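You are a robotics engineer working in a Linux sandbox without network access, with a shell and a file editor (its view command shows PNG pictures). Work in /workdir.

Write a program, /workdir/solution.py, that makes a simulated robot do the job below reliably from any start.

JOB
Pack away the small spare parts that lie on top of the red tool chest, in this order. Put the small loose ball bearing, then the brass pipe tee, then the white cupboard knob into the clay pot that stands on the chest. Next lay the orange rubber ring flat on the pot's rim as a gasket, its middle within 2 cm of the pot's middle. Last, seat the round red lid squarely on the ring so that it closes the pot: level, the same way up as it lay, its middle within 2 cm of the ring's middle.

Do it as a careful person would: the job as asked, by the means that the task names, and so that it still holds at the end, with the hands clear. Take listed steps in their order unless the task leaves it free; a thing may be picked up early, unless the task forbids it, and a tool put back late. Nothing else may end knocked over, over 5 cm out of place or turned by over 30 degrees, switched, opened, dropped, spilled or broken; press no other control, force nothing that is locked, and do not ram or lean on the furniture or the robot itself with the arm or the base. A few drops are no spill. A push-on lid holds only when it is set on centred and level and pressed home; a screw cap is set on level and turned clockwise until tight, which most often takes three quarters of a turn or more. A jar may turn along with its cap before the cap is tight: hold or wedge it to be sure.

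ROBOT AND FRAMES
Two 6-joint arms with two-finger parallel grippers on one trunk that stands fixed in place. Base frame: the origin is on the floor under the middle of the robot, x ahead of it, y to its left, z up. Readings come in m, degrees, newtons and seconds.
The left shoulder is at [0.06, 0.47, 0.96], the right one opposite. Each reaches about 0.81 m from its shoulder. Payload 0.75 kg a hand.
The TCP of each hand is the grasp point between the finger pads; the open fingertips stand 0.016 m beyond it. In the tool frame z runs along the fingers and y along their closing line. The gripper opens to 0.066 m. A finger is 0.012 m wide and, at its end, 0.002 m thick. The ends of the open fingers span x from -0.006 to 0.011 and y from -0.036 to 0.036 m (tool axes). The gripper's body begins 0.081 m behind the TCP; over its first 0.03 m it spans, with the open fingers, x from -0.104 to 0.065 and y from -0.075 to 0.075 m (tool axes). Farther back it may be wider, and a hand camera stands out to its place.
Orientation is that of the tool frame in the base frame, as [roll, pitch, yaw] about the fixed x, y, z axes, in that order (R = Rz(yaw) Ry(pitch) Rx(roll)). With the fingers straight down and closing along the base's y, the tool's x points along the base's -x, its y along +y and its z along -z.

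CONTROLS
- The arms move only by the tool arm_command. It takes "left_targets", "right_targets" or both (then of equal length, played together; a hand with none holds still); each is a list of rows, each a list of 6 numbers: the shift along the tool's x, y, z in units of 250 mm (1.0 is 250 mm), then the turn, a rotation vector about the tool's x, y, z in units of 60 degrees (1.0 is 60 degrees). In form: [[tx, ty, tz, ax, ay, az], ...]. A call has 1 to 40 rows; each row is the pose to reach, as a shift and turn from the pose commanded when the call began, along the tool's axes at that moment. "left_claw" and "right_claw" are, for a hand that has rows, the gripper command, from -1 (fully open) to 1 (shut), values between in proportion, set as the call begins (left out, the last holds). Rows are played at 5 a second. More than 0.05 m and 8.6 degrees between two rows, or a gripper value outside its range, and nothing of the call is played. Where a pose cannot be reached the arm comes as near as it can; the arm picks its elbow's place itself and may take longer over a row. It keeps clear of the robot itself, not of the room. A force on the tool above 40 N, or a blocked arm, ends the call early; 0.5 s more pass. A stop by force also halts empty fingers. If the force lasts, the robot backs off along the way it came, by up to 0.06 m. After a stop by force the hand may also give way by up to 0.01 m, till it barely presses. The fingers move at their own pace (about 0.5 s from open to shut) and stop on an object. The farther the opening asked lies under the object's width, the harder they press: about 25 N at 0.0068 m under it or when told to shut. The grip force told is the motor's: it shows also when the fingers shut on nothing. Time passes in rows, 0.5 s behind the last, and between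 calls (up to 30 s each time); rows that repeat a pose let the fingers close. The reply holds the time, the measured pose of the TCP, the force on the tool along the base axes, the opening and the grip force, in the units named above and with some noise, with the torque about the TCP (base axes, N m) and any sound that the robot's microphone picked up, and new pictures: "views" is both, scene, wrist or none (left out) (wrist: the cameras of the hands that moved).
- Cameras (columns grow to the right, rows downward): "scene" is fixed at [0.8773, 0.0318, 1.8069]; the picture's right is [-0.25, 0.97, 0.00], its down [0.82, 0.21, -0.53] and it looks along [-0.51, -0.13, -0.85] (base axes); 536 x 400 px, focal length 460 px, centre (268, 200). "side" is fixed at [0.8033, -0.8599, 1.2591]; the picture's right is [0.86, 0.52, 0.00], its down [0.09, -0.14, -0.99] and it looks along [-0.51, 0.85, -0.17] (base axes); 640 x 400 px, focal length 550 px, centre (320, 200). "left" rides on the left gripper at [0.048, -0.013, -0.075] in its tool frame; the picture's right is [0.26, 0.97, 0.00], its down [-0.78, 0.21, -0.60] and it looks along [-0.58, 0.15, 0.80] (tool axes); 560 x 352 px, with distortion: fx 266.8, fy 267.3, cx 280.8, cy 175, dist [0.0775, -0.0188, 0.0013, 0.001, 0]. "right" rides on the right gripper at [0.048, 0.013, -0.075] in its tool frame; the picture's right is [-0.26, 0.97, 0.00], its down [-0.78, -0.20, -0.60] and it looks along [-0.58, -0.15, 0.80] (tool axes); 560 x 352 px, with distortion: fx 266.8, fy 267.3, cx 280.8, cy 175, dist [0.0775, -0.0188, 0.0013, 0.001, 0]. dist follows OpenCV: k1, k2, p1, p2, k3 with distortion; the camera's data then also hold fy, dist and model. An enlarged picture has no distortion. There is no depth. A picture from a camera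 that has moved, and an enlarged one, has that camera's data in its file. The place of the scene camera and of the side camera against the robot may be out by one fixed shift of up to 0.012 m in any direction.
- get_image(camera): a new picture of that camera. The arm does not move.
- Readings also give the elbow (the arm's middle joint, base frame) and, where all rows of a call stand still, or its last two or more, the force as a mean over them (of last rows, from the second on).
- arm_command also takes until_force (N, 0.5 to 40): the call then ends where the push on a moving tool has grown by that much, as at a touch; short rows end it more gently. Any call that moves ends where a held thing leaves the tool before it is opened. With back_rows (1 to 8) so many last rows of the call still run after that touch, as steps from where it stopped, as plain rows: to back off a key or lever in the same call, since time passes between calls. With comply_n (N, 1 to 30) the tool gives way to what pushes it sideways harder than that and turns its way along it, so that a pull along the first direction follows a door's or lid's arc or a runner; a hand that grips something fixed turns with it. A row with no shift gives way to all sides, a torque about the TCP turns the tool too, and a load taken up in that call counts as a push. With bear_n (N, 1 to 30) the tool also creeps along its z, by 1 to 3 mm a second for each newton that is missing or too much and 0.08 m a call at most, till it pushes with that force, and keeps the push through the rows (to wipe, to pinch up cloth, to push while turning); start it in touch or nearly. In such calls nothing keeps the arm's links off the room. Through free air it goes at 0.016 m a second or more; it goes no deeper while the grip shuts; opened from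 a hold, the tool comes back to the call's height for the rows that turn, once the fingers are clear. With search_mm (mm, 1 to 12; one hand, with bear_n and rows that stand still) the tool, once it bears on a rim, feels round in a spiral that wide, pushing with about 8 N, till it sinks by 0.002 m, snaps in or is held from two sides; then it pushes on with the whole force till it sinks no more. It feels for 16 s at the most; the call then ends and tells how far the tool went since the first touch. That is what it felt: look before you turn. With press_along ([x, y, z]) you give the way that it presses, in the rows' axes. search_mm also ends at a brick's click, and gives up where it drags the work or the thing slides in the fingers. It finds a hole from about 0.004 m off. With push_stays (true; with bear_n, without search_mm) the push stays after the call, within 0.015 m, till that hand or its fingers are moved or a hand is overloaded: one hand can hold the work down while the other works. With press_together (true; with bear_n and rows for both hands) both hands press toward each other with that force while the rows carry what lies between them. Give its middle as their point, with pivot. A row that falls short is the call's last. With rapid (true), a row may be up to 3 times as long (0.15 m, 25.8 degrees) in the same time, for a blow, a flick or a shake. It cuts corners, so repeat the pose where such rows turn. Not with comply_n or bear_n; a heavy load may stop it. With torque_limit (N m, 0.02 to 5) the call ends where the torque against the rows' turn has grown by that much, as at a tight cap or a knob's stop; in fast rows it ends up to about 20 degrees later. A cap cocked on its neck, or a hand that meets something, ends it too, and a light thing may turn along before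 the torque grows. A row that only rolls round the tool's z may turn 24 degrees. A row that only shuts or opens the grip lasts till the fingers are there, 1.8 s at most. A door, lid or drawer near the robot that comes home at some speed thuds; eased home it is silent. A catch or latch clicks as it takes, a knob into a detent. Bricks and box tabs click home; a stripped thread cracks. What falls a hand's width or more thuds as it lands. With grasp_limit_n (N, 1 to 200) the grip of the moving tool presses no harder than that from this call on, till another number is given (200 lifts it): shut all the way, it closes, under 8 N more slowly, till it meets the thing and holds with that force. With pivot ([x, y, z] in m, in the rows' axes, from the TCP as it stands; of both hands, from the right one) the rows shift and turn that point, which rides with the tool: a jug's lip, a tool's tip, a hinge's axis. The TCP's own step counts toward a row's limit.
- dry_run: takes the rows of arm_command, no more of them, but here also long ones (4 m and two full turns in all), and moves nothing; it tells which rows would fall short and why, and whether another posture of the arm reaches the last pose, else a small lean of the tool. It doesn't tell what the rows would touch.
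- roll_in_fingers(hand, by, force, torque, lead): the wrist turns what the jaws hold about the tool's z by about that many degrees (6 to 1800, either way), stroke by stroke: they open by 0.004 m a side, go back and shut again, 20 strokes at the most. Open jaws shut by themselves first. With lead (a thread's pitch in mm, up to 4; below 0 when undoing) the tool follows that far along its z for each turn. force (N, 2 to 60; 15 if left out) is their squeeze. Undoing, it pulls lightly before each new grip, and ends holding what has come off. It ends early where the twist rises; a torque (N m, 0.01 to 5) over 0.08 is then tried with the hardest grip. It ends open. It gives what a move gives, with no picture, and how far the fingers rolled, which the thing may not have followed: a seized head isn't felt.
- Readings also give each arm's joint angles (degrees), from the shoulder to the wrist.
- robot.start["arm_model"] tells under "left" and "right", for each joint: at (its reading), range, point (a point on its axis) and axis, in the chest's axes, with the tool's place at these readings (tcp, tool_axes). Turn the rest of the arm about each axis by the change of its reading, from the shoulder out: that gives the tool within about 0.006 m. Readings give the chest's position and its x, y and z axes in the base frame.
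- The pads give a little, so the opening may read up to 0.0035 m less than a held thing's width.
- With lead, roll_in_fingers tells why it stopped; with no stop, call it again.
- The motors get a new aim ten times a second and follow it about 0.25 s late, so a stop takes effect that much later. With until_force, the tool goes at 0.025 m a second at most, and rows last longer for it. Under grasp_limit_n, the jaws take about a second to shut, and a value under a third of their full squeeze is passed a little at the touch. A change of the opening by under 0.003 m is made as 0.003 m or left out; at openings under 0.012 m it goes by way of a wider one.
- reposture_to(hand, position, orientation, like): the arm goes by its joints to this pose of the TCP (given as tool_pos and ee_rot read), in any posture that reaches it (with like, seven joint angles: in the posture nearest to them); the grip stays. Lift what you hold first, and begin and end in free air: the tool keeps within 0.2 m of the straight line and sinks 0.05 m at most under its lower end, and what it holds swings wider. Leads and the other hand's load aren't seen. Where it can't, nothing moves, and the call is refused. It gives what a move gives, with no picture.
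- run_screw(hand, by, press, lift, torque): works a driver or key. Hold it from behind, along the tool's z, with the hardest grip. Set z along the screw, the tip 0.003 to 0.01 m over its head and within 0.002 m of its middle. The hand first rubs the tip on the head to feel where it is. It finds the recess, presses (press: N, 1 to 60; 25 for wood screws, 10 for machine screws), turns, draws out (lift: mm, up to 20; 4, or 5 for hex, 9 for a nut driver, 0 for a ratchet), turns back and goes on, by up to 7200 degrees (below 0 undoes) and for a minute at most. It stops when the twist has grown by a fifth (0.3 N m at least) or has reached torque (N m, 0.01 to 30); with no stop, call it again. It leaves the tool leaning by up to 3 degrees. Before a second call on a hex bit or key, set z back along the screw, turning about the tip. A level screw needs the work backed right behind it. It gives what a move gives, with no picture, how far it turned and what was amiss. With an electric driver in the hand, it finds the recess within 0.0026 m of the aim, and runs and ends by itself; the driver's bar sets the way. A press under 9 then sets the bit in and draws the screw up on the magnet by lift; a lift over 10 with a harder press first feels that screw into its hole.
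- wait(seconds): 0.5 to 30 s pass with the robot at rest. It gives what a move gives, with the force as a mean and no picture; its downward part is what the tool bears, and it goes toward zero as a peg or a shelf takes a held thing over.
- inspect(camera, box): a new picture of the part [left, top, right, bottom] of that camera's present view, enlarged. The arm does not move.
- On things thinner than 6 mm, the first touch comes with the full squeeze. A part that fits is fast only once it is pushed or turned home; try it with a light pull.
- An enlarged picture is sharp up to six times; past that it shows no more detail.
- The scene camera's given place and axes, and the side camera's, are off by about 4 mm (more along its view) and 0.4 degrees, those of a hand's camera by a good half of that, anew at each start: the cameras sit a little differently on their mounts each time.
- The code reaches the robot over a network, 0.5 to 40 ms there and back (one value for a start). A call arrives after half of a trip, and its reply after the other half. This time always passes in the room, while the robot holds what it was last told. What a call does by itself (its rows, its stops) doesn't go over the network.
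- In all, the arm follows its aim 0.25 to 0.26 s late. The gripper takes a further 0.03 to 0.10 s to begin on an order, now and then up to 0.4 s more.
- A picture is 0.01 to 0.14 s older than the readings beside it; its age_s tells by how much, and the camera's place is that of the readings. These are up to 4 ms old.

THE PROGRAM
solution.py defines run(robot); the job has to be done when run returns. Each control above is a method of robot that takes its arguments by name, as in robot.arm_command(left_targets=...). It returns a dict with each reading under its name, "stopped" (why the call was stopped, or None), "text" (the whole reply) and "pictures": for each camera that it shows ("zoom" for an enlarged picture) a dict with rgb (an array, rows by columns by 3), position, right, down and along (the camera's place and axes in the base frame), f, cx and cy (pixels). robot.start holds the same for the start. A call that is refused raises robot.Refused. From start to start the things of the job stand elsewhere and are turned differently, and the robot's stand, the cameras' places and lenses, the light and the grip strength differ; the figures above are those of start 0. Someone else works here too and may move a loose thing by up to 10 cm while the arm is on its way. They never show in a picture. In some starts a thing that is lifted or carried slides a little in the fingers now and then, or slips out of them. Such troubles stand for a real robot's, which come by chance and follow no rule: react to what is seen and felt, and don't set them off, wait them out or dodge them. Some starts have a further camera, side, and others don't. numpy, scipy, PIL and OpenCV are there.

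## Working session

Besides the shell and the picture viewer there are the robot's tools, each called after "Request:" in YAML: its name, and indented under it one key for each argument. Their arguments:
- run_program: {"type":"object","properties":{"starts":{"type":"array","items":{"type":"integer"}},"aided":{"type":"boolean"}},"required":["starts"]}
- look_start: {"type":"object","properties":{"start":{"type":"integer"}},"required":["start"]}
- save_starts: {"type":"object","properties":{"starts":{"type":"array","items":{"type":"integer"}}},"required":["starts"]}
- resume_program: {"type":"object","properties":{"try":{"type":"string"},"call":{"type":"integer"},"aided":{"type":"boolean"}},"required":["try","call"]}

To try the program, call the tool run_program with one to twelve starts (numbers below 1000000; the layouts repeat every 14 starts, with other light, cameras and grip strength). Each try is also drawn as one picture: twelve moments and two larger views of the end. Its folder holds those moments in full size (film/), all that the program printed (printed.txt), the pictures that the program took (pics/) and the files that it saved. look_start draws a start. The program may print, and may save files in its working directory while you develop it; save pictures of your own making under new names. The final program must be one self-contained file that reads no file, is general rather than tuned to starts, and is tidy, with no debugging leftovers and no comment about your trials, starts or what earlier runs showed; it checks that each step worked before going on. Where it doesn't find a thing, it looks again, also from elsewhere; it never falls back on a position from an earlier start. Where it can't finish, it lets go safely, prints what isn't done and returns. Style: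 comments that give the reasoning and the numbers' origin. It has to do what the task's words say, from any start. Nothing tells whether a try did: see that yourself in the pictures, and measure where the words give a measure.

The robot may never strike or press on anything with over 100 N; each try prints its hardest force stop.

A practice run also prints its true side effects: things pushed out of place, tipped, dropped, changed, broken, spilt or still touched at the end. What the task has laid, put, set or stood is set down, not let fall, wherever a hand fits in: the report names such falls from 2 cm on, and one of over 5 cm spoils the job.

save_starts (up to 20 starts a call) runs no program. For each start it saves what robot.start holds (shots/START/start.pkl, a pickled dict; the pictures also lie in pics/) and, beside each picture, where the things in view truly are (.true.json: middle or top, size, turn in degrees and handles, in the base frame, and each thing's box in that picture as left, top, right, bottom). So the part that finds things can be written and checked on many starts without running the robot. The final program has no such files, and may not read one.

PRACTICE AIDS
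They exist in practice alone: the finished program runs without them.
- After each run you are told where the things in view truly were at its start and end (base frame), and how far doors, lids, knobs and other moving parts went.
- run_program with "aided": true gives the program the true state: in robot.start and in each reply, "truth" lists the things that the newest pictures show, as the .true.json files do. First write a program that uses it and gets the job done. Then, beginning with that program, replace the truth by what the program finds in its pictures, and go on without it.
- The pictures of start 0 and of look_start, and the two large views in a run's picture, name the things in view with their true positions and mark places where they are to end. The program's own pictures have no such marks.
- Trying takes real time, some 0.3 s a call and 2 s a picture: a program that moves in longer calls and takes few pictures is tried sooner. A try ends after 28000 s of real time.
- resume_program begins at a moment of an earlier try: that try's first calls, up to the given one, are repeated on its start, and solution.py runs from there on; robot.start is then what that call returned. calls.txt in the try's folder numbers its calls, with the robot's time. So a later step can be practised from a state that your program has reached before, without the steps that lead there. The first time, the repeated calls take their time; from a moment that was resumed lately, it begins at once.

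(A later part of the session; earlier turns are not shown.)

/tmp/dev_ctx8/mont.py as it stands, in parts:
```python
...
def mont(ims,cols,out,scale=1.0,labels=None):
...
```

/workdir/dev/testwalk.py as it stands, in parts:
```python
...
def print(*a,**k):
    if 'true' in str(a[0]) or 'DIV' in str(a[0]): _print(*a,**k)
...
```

View /tmp/a.png

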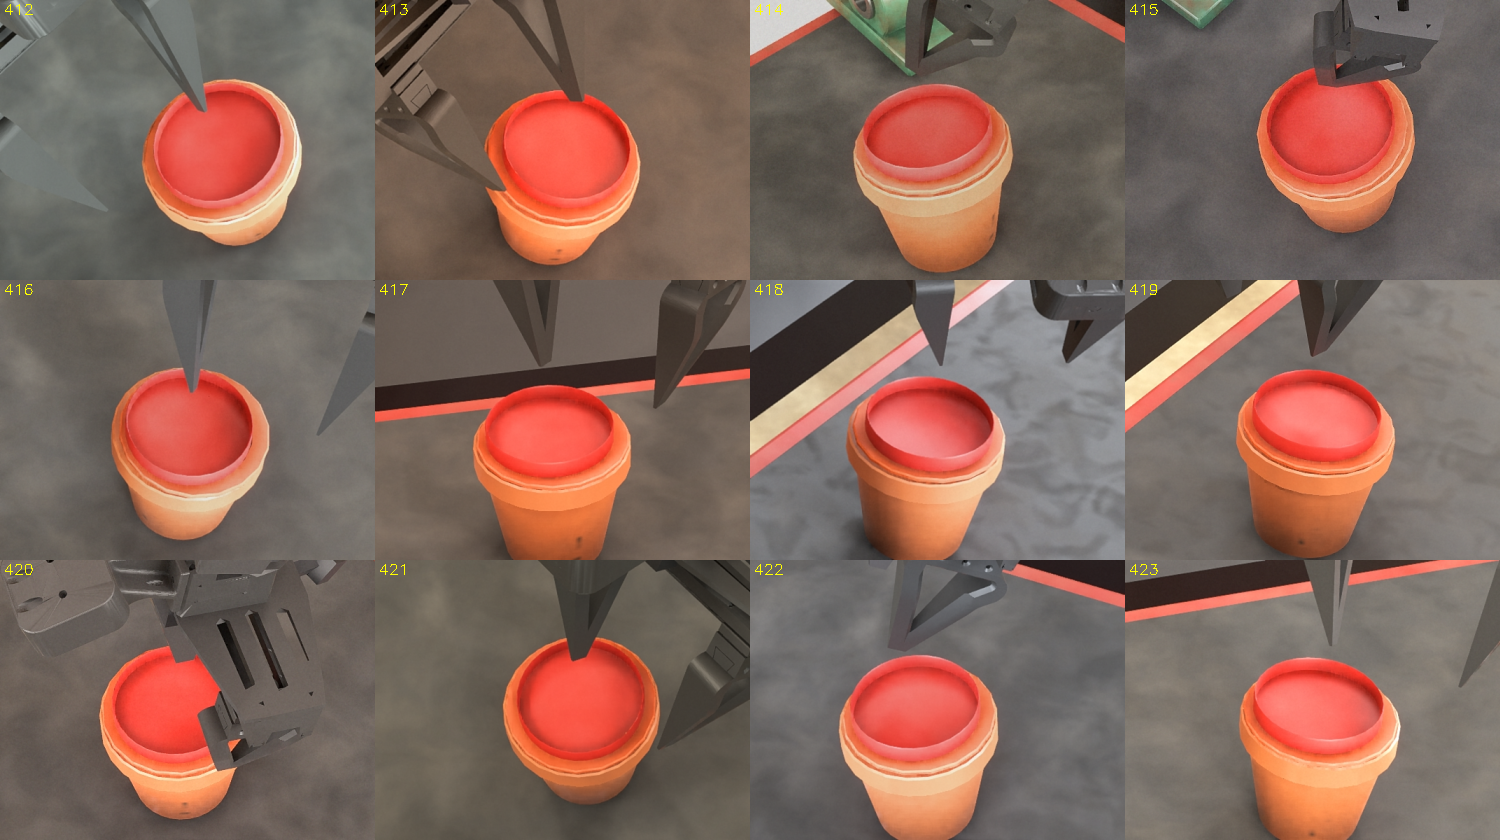

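View /workdir/runs/032_start414/film.png

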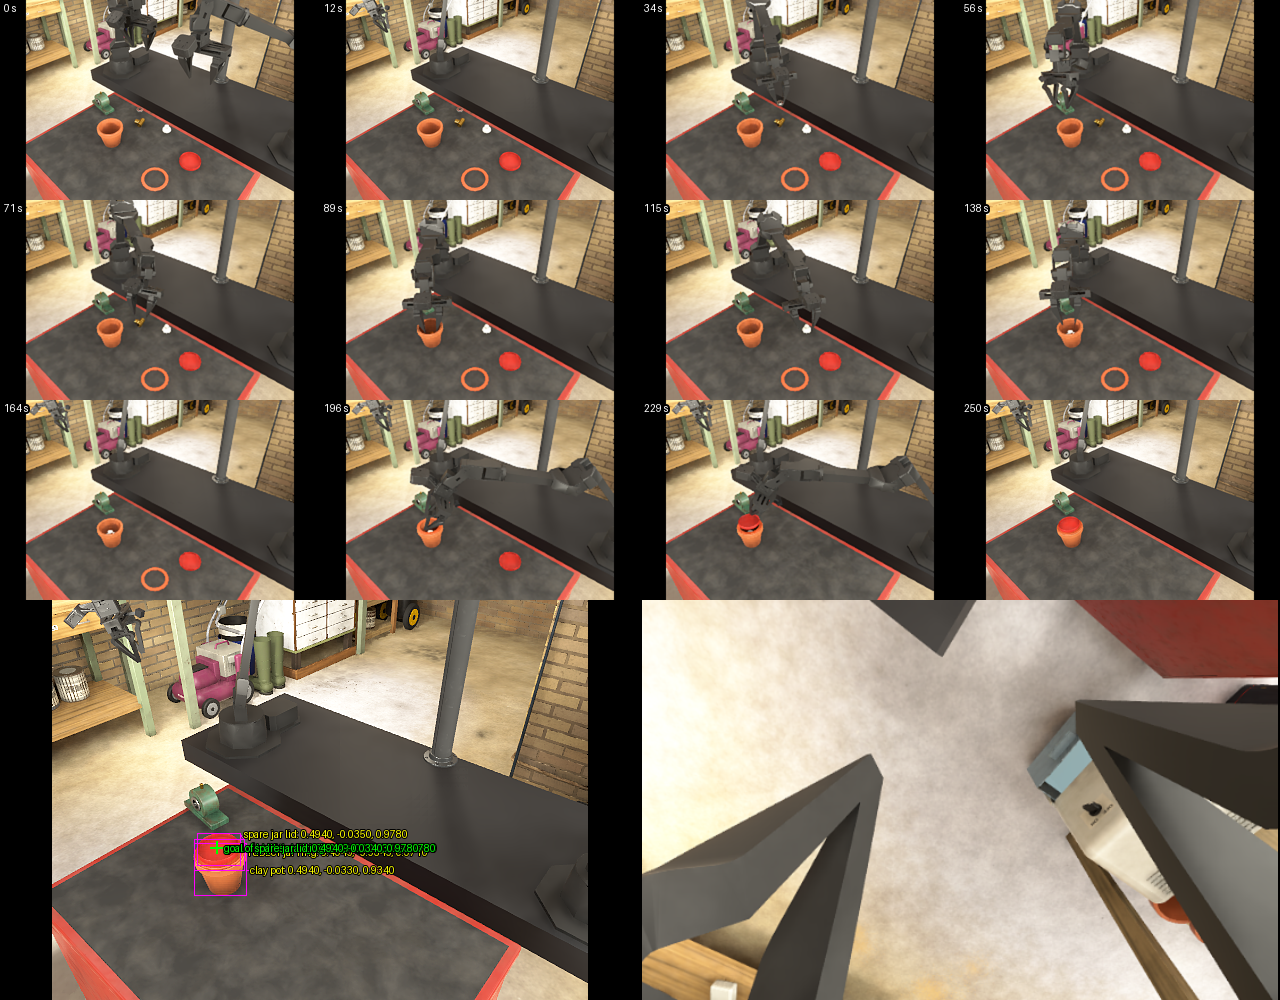

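Request:
run_program:
  starts: [424,425,5001,5002,5003,5004,70005,70006,70007,900008,900009,900010]

```text
start 424: the program ran to its end; ended at 217 s after 124 calls; force stops 0; side effects: none; picture: runs/033_start424/film.png
truly, at the start (base frame, m): ball bearing middle [0.319, -0.038, 0.903], turned 69.0 degrees; clay pot middle [0.504, 0.082, 0.934], turned 92.0 degrees; pipe tee middle [0.472, -0.01, 0.907], turned 96.0 degrees; cupboard knob middle [0.383, -0.033, 0.91], turned 54.0 degrees; rubber jar ring middle [0.639, 0.214, 0.899], turned 55.0 degrees; spare jar lid middle [0.464, 0.366, 0.903], turned 167.0 degrees; tool chest spanners drawer middle [0.453, 0.12, 0.817], slid to 0.0 (shut 0.0, open 0.304)
truly, at the end (base frame, m): ball bearing middle [0.51, 0.079, 0.909], turned 92.0 degrees; clay pot middle [0.504, 0.082, 0.934], turned 92.0 degrees; pipe tee middle [0.499, 0.087, 0.923], turned 30.0 degrees; cupboard knob middle [0.512, 0.067, 0.941], turned 66.0 degrees; rubber jar ring middle [0.506, 0.082, 0.971], turned 42.0 degrees; spare jar lid middle [0.505, 0.081, 0.978], turned 147.0 degrees
truly, parts that move: tool chest spanners drawer slides from 0 (shut) to 304 (open) mm: 0 at the start, 0 to 0 on the way, 0 at the end; tool chest sockets drawer slides from 0 (shut) to 304 (open) mm: 0 at the start, 0 to 0 on the way, 0 at the end; tool chest drivers drawer slides from 0 (shut) to 304 (open) mm: 0 at the start, 0 to 0 on the way, 0 at the end; tool chest pliers drawer slides from 0 (shut) to 304 (open) mm: 0 at the start, 0 to 0 on the way, 0 at the end
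red lid: it lies otherwise than the grip was planned for
The three parts are in the pot, and ring and lid close it.

start 425: the program ran to its end; ended at 218 s after 116 calls; force stops 0; side effects: none; picture: runs/033_start425/film.png
truly, at the start (base frame, m): ball bearing middle [0.334, -0.124, 0.903], turned 2.0 degrees; clay pot middle [0.483, 0.048, 0.934], turned 61.0 degrees; pipe tee middle [0.446, -0.069, 0.907], turned -36.0 degrees; cupboard knob middle [0.384, 0.046, 0.91], turned -116.0 degrees; rubber jar ring middle [0.502, 0.192, 0.899], turned -123.0 degrees; spare jar lid middle [0.383, 0.193, 0.903], turned 50.0 degrees; bearing block middle [0.355, -0.22, 0.935], turned -98.0 degrees; tool chest spanners drawer middle [0.453, 0.02, 0.817], slid to 0.0 (shut 0.0, open 0.304)
truly, at the end (base frame, m): ball bearing middle [0.489, 0.04, 0.909], turned 14.0 degrees; clay pot middle [0.483, 0.048, 0.934], turned 60.0 degrees; pipe tee middle [0.483, 0.047, 0.923], turned -57.0 degrees; cupboard knob middle [0.491, 0.039, 0.944], turned -115.0 degrees; rubber jar ring middle [0.484, 0.048, 0.971], turned -133.0 degrees; spare jar lid middle [0.483, 0.048, 0.978], turned 60.0 degrees
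truly, parts that move: tool chest spanners drawer slides from 0 (shut) to 304 (open) mm: 0 at the start, 0 to 0 on the way, 0 at the end; tool chest sockets drawer slides from 0 (shut) to 304 (open) mm: 0 at the start, 0 to 0 on the way, 0 at the end; tool chest drivers drawer slides from 0 (shut) to 304 (open) mm: 0 at the start, 0 to 0 on the way, 0 at the end; tool chest pliers drawer slides from 0 (shut) to 304 (open) mm: 0 at the start, 0 to 0 on the way, 0 at the end
The three parts are in the pot, and ring and lid close it.

start 5001: the program ran to its end; ended at 272 s after 140 calls; force stops 0; side effects: none; picture: runs/033_start5001/film.png
truly, at the start (base frame, m): ball bearing middle [0.358, -0.133, 0.903], turned 122.0 degrees; clay pot middle [0.495, 0.047, 0.934], turned 49.0 degrees; pipe tee middle [0.475, -0.044, 0.907], turned 140.0 degrees; cupboard knob middle [0.374, 0.018, 0.91], turned -157.0 degrees; rubber jar ring middle [0.534, 0.238, 0.899], turned 6.0 degrees; spare jar lid middle [0.328, 0.256, 0.903], turned 172.0 degrees; bearing block middle [0.463, -0.22, 0.935], turned -98.0 degrees; tool chest spanners drawer middle [0.453, 0.02, 0.817], slid to 0.0 (shut 0.0, open 0.304)
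truly, at the end (base frame, m): ball bearing middle [0.491, 0.046, 0.909], turned 127.0 degrees; clay pot middle [0.495, 0.047, 0.934], turned 50.0 degrees; pipe tee middle [0.489, 0.047, 0.923], turned 124.0 degrees; cupboard knob middle [0.506, 0.034, 0.944], turned -131.0 degrees; rubber jar ring middle [0.494, 0.045, 0.971], turned -15.0 degrees; spare jar lid middle [0.495, 0.045, 0.978], turned 164.0 degrees
truly, parts that move: tool chest spanners drawer slides from 0 (shut) to 304 (open) mm: 0 at the start, 0 to 0 on the way, 0 at the end; tool chest sockets drawer slides from 0 (shut) to 304 (open) mm: 0 at the start, 0 to 0 on the way, 0 at the end
The three parts are in the pot, and ring and lid close it.

start 5002: the program ran to its end; ended at 219 s after 123 calls; force stops 0; side effects: none; picture: runs/033_start5002/film.png
truly, at the start (base frame, m): ball bearing middle [0.319, -0.038, 0.903], turned 69.0 degrees; clay pot middle [0.504, 0.082, 0.934], turned 92.0 degrees; pipe tee middle [0.472, -0.01, 0.907], turned 96.0 degrees; cupboard knob middle [0.383, -0.033, 0.91], turned 54.0 degrees; rubber jar ring middle [0.639, 0.214, 0.899], turned 55.0 degrees; spare jar lid middle [0.464, 0.366, 0.903], turned 167.0 degrees; tool chest spanners drawer middle [0.453, 0.12, 0.817], slid to 0.0 (shut 0.0, open 0.304)
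truly, at the end (base frame, m): ball bearing middle [0.514, 0.079, 0.909], turned 94.0 degrees; clay pot middle [0.504, 0.083, 0.934], turned 93.0 degrees; pipe tee middle [0.498, 0.085, 0.923], turned 27.0 degrees; cupboard knob middle [0.516, 0.08, 0.944], turned 95.0 degrees; rubber jar ring middle [0.503, 0.081, 0.971], turned 52.0 degrees; spare jar lid middle [0.503, 0.079, 0.978], turned 139.0 degrees
truly, parts that move: tool chest spanners drawer slides from 0 (shut) to 304 (open) mm: 0 at the start, 0 to 0 on the way, 0 at the end; tool chest sockets drawer slides from 0 (shut) to 304 (open) mm: 0 at the start, 0 to 0 on the way, 0 at the end; tool chest drivers drawer slides from 0 (shut) to 304 (open) mm: 0 at the start, 0 to 0 on the way, 0 at the end; tool chest pliers drawer slides from 0 (shut) to 304 (open) mm: 0 at the start, 0 to 0 on the way, 0 at the end; tool chest clamps drawer slides from 0 (shut) to 304 (open) mm: 0 at the start, 0 to 0 on the way, 0 at the end
The three parts are in the pot, and ring and lid close it.

start 5003: the program ran to its end; ended at 222 s after 128 calls; force stops 0; side effects: none; picture: runs/033_start5003/film.png
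truly, at the start (base frame, m): ball bearing middle [0.334, -0.124, 0.903], turned 2.0 degrees; clay pot middle [0.483, 0.048, 0.934], turned 61.0 degrees; pipe tee middle [0.446, -0.069, 0.907], turned -36.0 degrees; cupboard knob middle [0.384, 0.046, 0.91], turned -116.0 degrees; rubber jar ring middle [0.502, 0.192, 0.899], turned -123.0 degrees; spare jar lid middle [0.383, 0.193, 0.903], turned 50.0 degrees; bearing block middle [0.355, -0.22, 0.935], turned -98.0 degrees; tool chest spanners drawer middle [0.453, 0.02, 0.817], slid to 0.0 (shut 0.0, open 0.304)
truly, at the end (base frame, m): ball bearing middle [0.489, 0.044, 0.909], turned 14.0 degrees; clay pot middle [0.483, 0.048, 0.934], turned 60.0 degrees; pipe tee middle [0.481, 0.052, 0.923], turned -30.0 degrees; cupboard knob middle [0.495, 0.037, 0.944], turned -104.0 degrees; rubber jar ring middle [0.483, 0.047, 0.971], turned -125.0 degrees; spare jar lid middle [0.484, 0.048, 0.978], turned 48.0 degrees
truly, parts that move: tool chest spanners drawer slides from 0 (shut) to 304 (open) mm: 0 at the start, 0 to 0 on the way, 0 at the end; tool chest sockets drawer slides from 0 (shut) to 304 (open) mm: 0 at the start, 0 to 0 on the way, 0 at the end; tool chest drivers drawer slides from 0 (shut) to 304 (open) mm: 0 at the start, 0 to 0 on the way, 0 at the end; tool chest pliers drawer slides from 0 (shut) to 304 (open) mm: 0 at the start, 0 to 0 on the way, 0 at the end; tool chest clamps drawer slides from 0 (shut) to 304 (open) mm: 0 at the start, 0 to 0 on the way, 0 at the end
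cupboard knob: it lies otherwise than the grip was planned for
The three parts are in the pot, and ring and lid close it.

start 5004: the program ran to its end; ended at 257 s after 131 calls; force stops 0; side effects: none; picture: runs/033_start5004/film.png
truly, at the start (base frame, m): ball bearing middle [0.323, -0.148, 0.903], turned 8.0 degrees; clay pot middle [0.486, -0.06, 0.934], turned 90.0 degrees; pipe tee middle [0.477, -0.145, 0.907], turned -46.0 degrees; cupboard knob middle [0.416, -0.186, 0.91], turned 115.0 degrees; rubber jar ring middle [0.529, 0.202, 0.899], turned -110.0 degrees; spare jar lid middle [0.413, 0.164, 0.903], turned 53.0 degrees; bearing block middle [0.466, -0.32, 0.935], turned -98.0 degrees; tool chest spanners drawer middle [0.453, -0.08, 0.817], slid to 0.0 (shut 0.0, open 0.304); tool chest sockets drawer middle [0.45, -0.08, 0.747], slid to 0.0 (shut 0.0, open 0.304)
truly, at the end (base frame, m): ball bearing middle [0.487, -0.056, 0.909], turned 3.0 degrees; clay pot middle [0.485, -0.06, 0.934], turned 93.0 degrees; pipe tee middle [0.492, -0.055, 0.923], turned -42.0 degrees; cupboard knob middle [0.492, -0.053, 0.944], turned 129.0 degrees; rubber jar ring middle [0.485, -0.06, 0.971], turned -126.0 degrees; spare jar lid middle [0.485, -0.06, 0.978], turned 36.0 degrees; bearing block middle [0.466, -0.32, 0.935], turned -98.0 degrees
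truly, parts that move: tool chest spanners drawer slides from 0 (shut) to 304 (open) mm: 0 at the start, 0 to 0 on the way, 0 at the end; tool chest sockets drawer slides from 0 (shut) to 304 (open) mm: 0 at the start, 0 to 0 on the way, 0 at the end; tool chest drivers drawer slides from 0 (shut) to 304 (open) mm: 0 at the start, 0 to 0 on the way, 0 at the end; tool chest pliers drawer slides from 0 (shut) to 304 (open) mm: 0 at the start, 0 to 0 on the way, 0 at the end; tool chest clamps drawer slides from 0 (shut) to 304 (open) mm: 0 at the start, 0 to 0 on the way, 0 at the end
The three parts are in the pot, and ring and lid close it.

start 70005: the program ran to its end; ended at 274 s after 141 calls; force stops 0; side effects: none; picture: runs/033_start70005/film.png
truly, at the start (base frame, m): ball bearing middle [0.334, -0.124, 0.903], turned 2.0 degrees; clay pot middle [0.483, 0.048, 0.934], turned 61.0 degrees; pipe tee middle [0.446, -0.069, 0.907], turned -36.0 degrees; cupboard knob middle [0.384, 0.046, 0.91], turned -116.0 degrees; rubber jar ring middle [0.502, 0.192, 0.899], turned -123.0 degrees; spare jar lid middle [0.383, 0.193, 0.903], turned 50.0 degrees; bearing block middle [0.355, -0.22, 0.935], turned -98.0 degrees; tool chest spanners drawer middle [0.453, 0.02, 0.817], slid to 0.0 (shut 0.0, open 0.304)
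truly, at the end (base frame, m): ball bearing middle [0.488, 0.043, 0.909], turned 28.0 degrees; clay pot middle [0.483, 0.048, 0.934], turned 61.0 degrees; pipe tee middle [0.482, 0.047, 0.923], turned -60.0 degrees; cupboard knob middle [0.49, 0.038, 0.944], turned -116.0 degrees; rubber jar ring middle [0.483, 0.047, 0.971], turned -124.0 degrees; spare jar lid middle [0.482, 0.047, 0.978], turned 49.0 degrees
truly, parts that move: tool chest spanners drawer slides from 0 (shut) to 304 (open) mm: 0 at the start, 0 to 0 on the way, 0 at the end; tool chest sockets drawer slides from 0 (shut) to 304 (open) mm: 0 at the start, 0 to 0 on the way, 0 at the end; tool chest drivers drawer slides from 0 (shut) to 304 (open) mm: 0 at the start, 0 to 0 on the way, 0 at the end; tool chest pliers drawer slides from 0 (shut) to 304 (open) mm: 0 at the start, 0 to 0 on the way, 0 at the end
The three parts are in the pot, and ring and lid close it.

start 70006: the program ran to its end; ended at 271 s after 146 calls; force stops 0; side effects: none; picture: runs/033_start70006/film.png
truly, at the start (base frame, m): ball bearing middle [0.323, -0.148, 0.903], turned 8.0 degrees; clay pot middle [0.486, -0.06, 0.934], turned 90.0 degrees; pipe tee middle [0.477, -0.145, 0.907], turned -46.0 degrees; cupboard knob middle [0.416, -0.186, 0.91], turned 115.0 degrees; rubber jar ring middle [0.529, 0.202, 0.899], turned -110.0 degrees; spare jar lid middle [0.413, 0.164, 0.903], turned 53.0 degrees; bearing block middle [0.466, -0.32, 0.935], turned -98.0 degrees; tool chest spanners drawer middle [0.453, -0.08, 0.817], slid to 0.0 (shut 0.0, open 0.304)
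truly, at the end (base frame, m): ball bearing middle [0.49, -0.056, 0.909], turned -2.0 degrees; clay pot middle [0.486, -0.06, 0.934], turned 90.0 degrees; pipe tee middle [0.484, -0.061, 0.923], turned -51.0 degrees; cupboard knob middle [0.491, -0.054, 0.944], turned 114.0 degrees; rubber jar ring middle [0.485, -0.058, 0.971], turned -169.0 degrees; spare jar lid middle [0.485, -0.058, 0.978], turned 38.0 degrees; bearing block middle [0.466, -0.32, 0.935], turned -98.0 degrees
truly, parts that move: tool chest spanners drawer slides from 0 (shut) to 304 (open) mm: 0 at the start, 0 to 0 on the way, 0 at the end; tool chest sockets drawer slides from 0 (shut) to 304 (open) mm: 0 at the start, 0 to 0 on the way, 0 at the end; tool chest drivers drawer slides from 0 (shut) to 304 (open) mm: 0 at the start, 0 to 0 on the way, 0 at the end; tool chest pliers drawer slides from 0 (shut) to 304 (open) mm: 0 at the start, 0 to 0 on the way, 0 at the end; tool chest clamps drawer slides from 0 (shut) to 304 (open) mm: 0 at the start, 0 to 0 on the way, 0 at the end
red lid: it is no longer seen in the fingers
The three parts are in the pot, and ring and lid close it.

start 70007: the program ran to its end; ended at 257 s after 129 calls; force stops 0; side effects: none; picture: runs/033_start70007/film.png
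truly, at the start (base frame, m): ball bearing middle [0.474, -0.167, 0.903], turned -81.0 degrees; clay pot middle [0.521, -0.052, 0.934], turned -122.0 degrees; pipe tee middle [0.551, -0.169, 0.907], turned 6.0 degrees; cupboard knob middle [0.436, -0.07, 0.91], turned -106.0 degrees; rubber jar ring middle [0.664, 0.21, 0.899], turned -131.0 degrees; spare jar lid middle [0.415, 0.169, 0.903], turned 97.0 degrees; bearing block middle [0.54, -0.27, 0.935], turned -98.0 degrees; tool chest spanners drawer middle [0.503, -0.03, 0.817], slid to 0.0 (shut 0.0, open 0.304)
truly, at the end (base frame, m): ball bearing middle [0.526, -0.052, 0.909], turned -94.0 degrees; clay pot middle [0.522, -0.052, 0.934], turned -121.0 degrees; pipe tee middle [0.517, -0.054, 0.923], turned 51.0 degrees; cupboard knob middle [0.536, -0.04, 0.943], turned -122.0 degrees; rubber jar ring middle [0.523, -0.052, 0.971], turned -172.0 degrees; spare jar lid middle [0.523, -0.052, 0.978], turned 89.0 degrees
truly, parts that move: tool chest spanners drawer slides from 0 (shut) to 304 (open) mm: 0 at the start, 0 to 0 on the way, 0 at the end
The three parts are in the pot, and ring and lid close it.

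start 900008: the program ran to its end; ended at 223 s after 126 calls; force stops 3, the hardest at 40 N; side effects: none; picture: runs/033_start900008/film.png
truly, at the start (base frame, m): ball bearing middle [0.319, -0.038, 0.903], turned 69.0 degrees; clay pot middle [0.504, 0.082, 0.934], turned 92.0 degrees; pipe tee middle [0.472, -0.01, 0.907], turned 96.0 degrees; cupboard knob middle [0.383, -0.033, 0.91], turned 54.0 degrees; rubber jar ring middle [0.639, 0.214, 0.899], turned 55.0 degrees; spare jar lid middle [0.464, 0.366, 0.903], turned 167.0 degrees; tool chest spanners drawer middle [0.453, 0.12, 0.817], slid to 0.0 (shut 0.0, open 0.304); bearing block middle [0.484, -0.12, 0.935], turned -98.0 degrees; tool chest sockets drawer middle [0.45, 0.12, 0.747], slid to 0.0 (shut 0.0, open 0.304)
truly, at the end (base frame, m): ball bearing middle [0.505, 0.076, 0.909], turned 95.0 degrees; clay pot middle [0.502, 0.082, 0.934], turned 91.0 degrees; pipe tee middle [0.504, 0.08, 0.923], turned 39.0 degrees; cupboard knob middle [0.511, 0.075, 0.944], turned 74.0 degrees; rubber jar ring middle [0.502, 0.082, 0.971], turned 22.0 degrees; spare jar lid middle [0.503, 0.08, 0.978], turned 148.0 degrees
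truly, parts that move: tool chest spanners drawer slides from 0 (shut) to 304 (open) mm: 0 at the start, 0 to 0 on the way, 0 at the end; tool chest sockets drawer slides from 0 (shut) to 304 (open) mm: 0 at the start, 0 to 0 on the way, 0 at the end; tool chest drivers drawer slides from 0 (shut) to 304 (open) mm: 0 at the start, 0 to 0 on the way, 0 at the end; tool chest pliers drawer slides from 0 (shut) to 304 (open) mm: 0 at the start, 0 to 0 on the way, 0 at the end; tool chest clamps drawer slides from 0 (shut) to 304 (open) mm: 0 at the start, 0 to 0 on the way, 0 at the end
The three parts are in the pot, and ring and lid close it.

start 900009: the program ran to its end; ended at 262 s after 133 calls; force stops 0; side effects: none; picture: runs/033_start900009/film.png
truly, at the start (base frame, m): ball bearing middle [0.334, -0.124, 0.903], turned 2.0 degrees; clay pot middle [0.483, 0.048, 0.934], turned 61.0 degrees; pipe tee middle [0.446, -0.069, 0.907], turned -36.0 degrees; cupboard knob middle [0.384, 0.046, 0.91], turned -116.0 degrees; rubber jar ring middle [0.502, 0.192, 0.899], turned -123.0 degrees; spare jar lid middle [0.383, 0.193, 0.903], turned 50.0 degrees; bearing block middle [0.355, -0.22, 0.935], turned -98.0 degrees; tool chest spanners drawer middle [0.453, 0.02, 0.817], slid to 0.0 (shut 0.0, open 0.304)
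truly, at the end (base frame, m): ball bearing middle [0.484, 0.044, 0.909], turned 62.0 degrees; clay pot middle [0.482, 0.05, 0.934], turned 60.0 degrees; pipe tee middle [0.485, 0.048, 0.923], turned -53.0 degrees; cupboard knob middle [0.488, 0.041, 0.944], turned -117.0 degrees; rubber jar ring middle [0.481, 0.05, 0.971], turned -133.0 degrees; spare jar lid middle [0.482, 0.05, 0.978], turned 60.0 degrees
truly, parts that move: tool chest spanners drawer slides from 0 (shut) to 304 (open) mm: 0 at the start, 0 to 0 on the way, 0 at the end; tool chest sockets drawer slides from 0 (shut) to 304 (open) mm: 0 at the start, 0 to 0 on the way, 0 at the end
The three parts are in the pot, and ring and lid close it.

start 900010: the program ran to its end; ended at 256 s after 128 calls; force stops 0; side effects: none; picture: runs/033_start900010/film.png
truly, at the start (base frame, m): ball bearing middle [0.323, -0.148, 0.903], turned 8.0 degrees; clay pot middle [0.486, -0.06, 0.934], turned 90.0 degrees; pipe tee middle [0.477, -0.145, 0.907], turned -46.0 degrees; cupboard knob middle [0.416, -0.186, 0.91], turned 115.0 degrees; rubber jar ring middle [0.529, 0.202, 0.899], turned -110.0 degrees; spare jar lid middle [0.413, 0.164, 0.903], turned 53.0 degrees; bearing block middle [0.466, -0.32, 0.935], turned -98.0 degrees; tool chest spanners drawer middle [0.453, -0.08, 0.817], slid to 0.0 (shut 0.0, open 0.304); tool chest sockets drawer middle [0.45, -0.08, 0.747], slid to 0.0 (shut 0.0, open 0.304)
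truly, at the end (base frame, m): ball bearing middle [0.492, -0.052, 0.909], turned 0.0 degrees; clay pot middle [0.485, -0.059, 0.934], turned 90.0 degrees; pipe tee middle [0.485, -0.059, 0.923], turned -53.0 degrees; cupboard knob middle [0.491, -0.05, 0.944], turned 122.0 degrees; rubber jar ring middle [0.484, -0.058, 0.971], turned -160.0 degrees; spare jar lid middle [0.484, -0.057, 0.978], turned 41.0 degrees; bearing block middle [0.466, -0.32, 0.935], turned -98.0 degrees
truly, parts that move: tool chest spanners drawer slides from 0 (shut) to 304 (open) mm: 0 at the start, 0 to 0 on the way, 0 at the end; tool chest sockets drawer slides from 0 (shut) to 304 (open) mm: 0 at the start, 0 to 0 on the way, 0 at the end; tool chest drivers drawer slides from 0 (shut) to 304 (open) mm: 0 at the start, 0 to 0 on the way, 0 at the end; tool chest pliers drawer slides from 0 (shut) to 304 (open) mm: 0 at the start, 0 to 0 on the way, 0 at the end; tool chest clamps drawer slides from 0 (shut) to 304 (open) mm: 0 at the start, 0 to 0 on the way, 0 at the end
The three parts are in the pot, and ring and lid close it.
```

```bash
cd /workdir && cmp solution.py /tmp/solution_v032.py && echo same; wc -l solution.py; ls runs | grep '^033' ; cat dev/mont.py; for d in runs/033_start*; do ls $d/pics/*_zoom.png | tail -1; done
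```

```text
same
2085 solution.py
033_start424
033_start425
033_start5001
033_start5002
033_start5003
033_start5004
033_start70005
033_start70006
033_start70007
033_start900008
033_start900009
033_start900010
import sys,glob,cv2,numpy as np
def mont(ims,cols,out,scale=1.0,labels=None):
    h=max(i.shape[0] for i in ims);w=max(i.shape[1] for i in ims)
    g=[]
    for k,i in enumerate(ims):
        c=np.zeros((h,w,3),np.uint8);c[:i.shape[0],:i.shape[1]]=i
        if scale!=1: c=cv2.resize(c,None,fx=scale,fy=scale,interpolation=cv2.INTER_AREA)
        if labels: cv2.putText(c,str(labels[k]),(3,14),0,0.5,(0,255,255),1)
        g.append(c)
    while len(g)%cols: g.append(g[0]*0)
    cv2.imwrite(out,np.vstack([np.hstack(g[k:k+cols]) for k in range(0,len(g),cols)]))
if __name__=='__main__':
    fs=sys.argv[4:]
    mont([cv2.imread(f) for f in fs],int(sys.argv[2]),sys.argv[1],float(sys.argv[3]),[f.split('/')[-1][:-4] for f in fs])
runs/033_start424/pics/147_zoom.png
runs/033_start425/pics/141_zoom.png
runs/033_start5001/pics/167_zoom.png
runs/033_start5002/pics/146_zoom.png
runs/033_start5003/pics/150_zoom.png
runs/033_start5004/pics/158_zoom.png
runs/033_start70005/pics/168_zoom.png
runs/033_start70006/pics/175_zoom.png
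runs/033_start70007/pics/155_zoom.png
runs/033_start900008/pics/151_zoom.png
runs/033_start900009/pics/161_zoom.png
runs/033_start900010/pics/155_zoom.png
```

```bash
cd /workdir && python3 - <<'E'
import sys,glob,cv2
sys.path.insert(0,'dev')
from mont import mont
ds=sorted(glob.glob('runs/033_start*'))
ims=[];lab=[]
for d in ds:
    f=sorted(glob.glob(d+'/pics/*_zoom.png'))[-1]
    ims.append(cv2.imread(f));lab.append(d.split('start')[1])
print([i.shape for i in ims])
mont(ims,4,'/tmp/a.png',0.75,lab)
E
ls runs/033_start70006; cat runs/033_start70006/printed.txt; for d in runs/03[23]_start*; do echo "$d: $(tail -1 $d/printed.txt)"; done
```

```text
[(400, 536, 3), (400, 536, 3), (400, 536, 3), (400, 536, 3), (400, 536, 3), (400, 536, 3), (400, 536, 3), (400, 536, 3), (400, 536, 3), (400, 536, 3), (400, 536, 3), (400, 536, 3)]
calls.txt
film
film.png
pics
printed.txt
solution.py
red lid: it is no longer seen in the fingers
The three parts are in the pot, and ring and lid close it.
runs/032_start412: The three parts are in the pot, and ring and lid close it.
runs/032_start413: The three parts are in the pot, and ring and lid close it.
runs/032_start414: The three parts are in the pot, and ring and lid close it.
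runs/032_start415: The three parts are in the pot, and ring and lid close it.
runs/032_start416: The three parts are in the pot, and ring and lid close it.
runs/032_start417: The three parts are in the pot, and ring and lid close it.
runs/032_start418: The three parts are in the pot, and ring and lid close it.
runs/032_start419: The three parts are in the pot, and ring and lid close it.
runs/032_start420: The three parts are in the pot, and ring and lid close it.
runs/032_start421: The three parts are in the pot, and ring and lid close it.
runs/032_start422: The three parts are in the pot, and ring and lid close it.
runs/032_start423: The three parts are in the pot, and ring and lid close it.
runs/033_start424: The three parts are in the pot, and ring and lid close it.
runs/033_start425: The three parts are in the pot, and ring and lid close it.
runs/033_start5001: The three parts are in the pot, and ring and lid close it.
runs/033_start5002: The three parts are in the pot, and ring and lid close it.
runs/033_start5003: The three parts are in the pot, and ring and lid close it.
runs/033_start5004: The three parts are in the pot, and ring and lid close it.
runs/033_start70005: The three parts are in the pot, and ring and lid close it.
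runs/033_start70006: The three parts are in the pot, and ring and lid close it.
runs/033_start70007: The three parts are in the pot, and ring and lid close it.
runs/033_start900008: The three parts are in the pot, and ring and lid close it.
runs/033_start900009: The three parts are in the pot, and ring and lid close it.
runs/033_start900010: The three parts are in the pot, and ring and lid close it.
```

View /tmp/a.png

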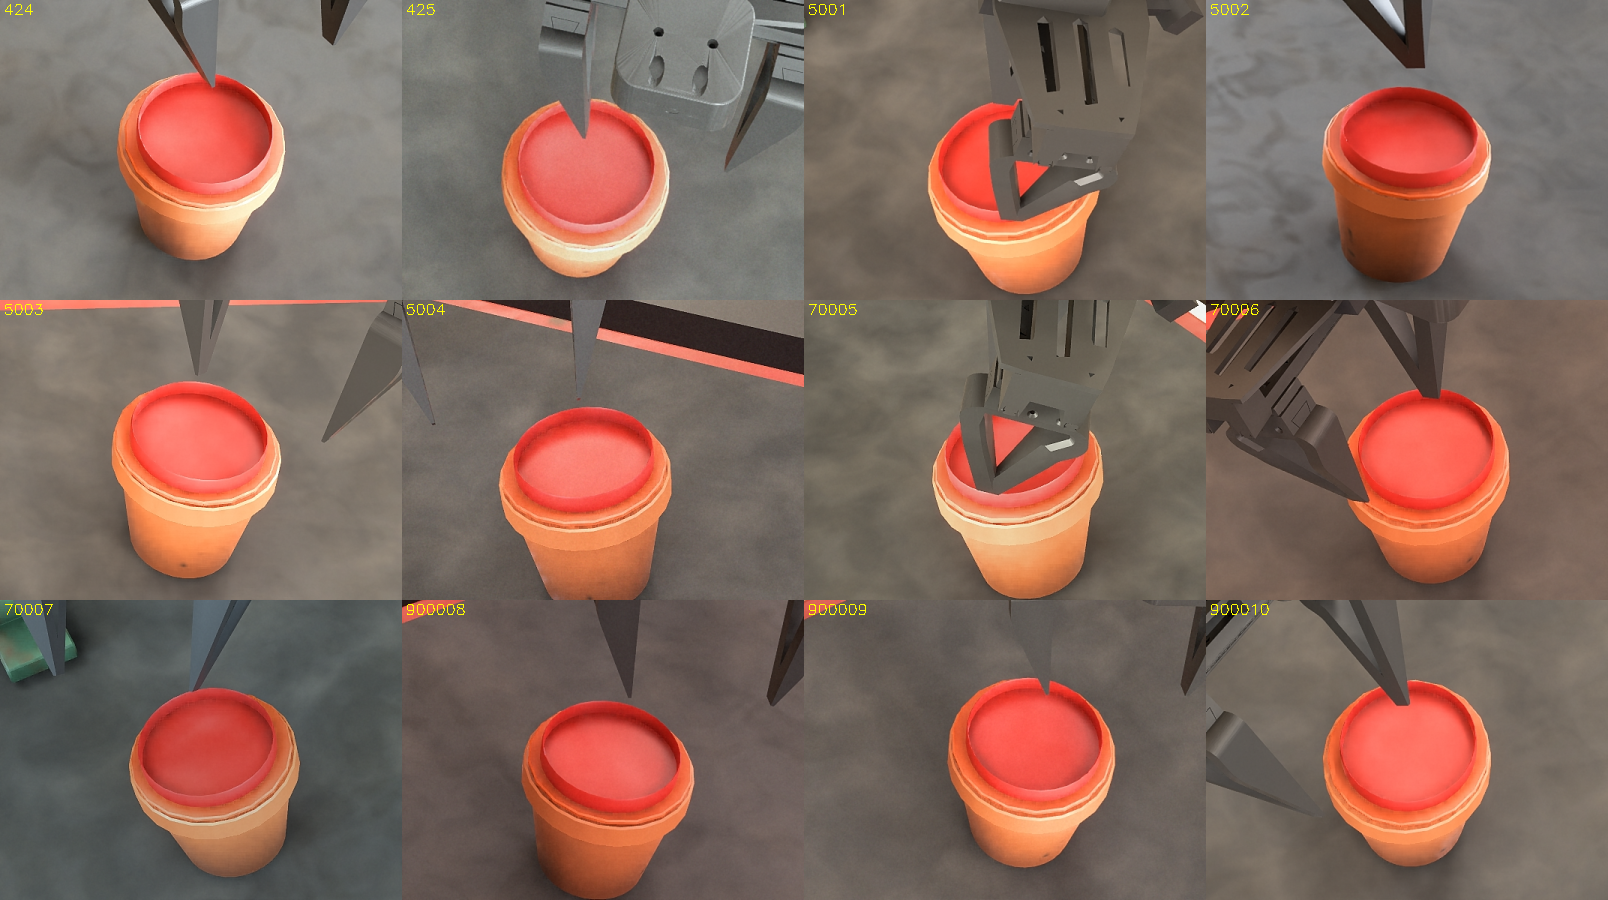

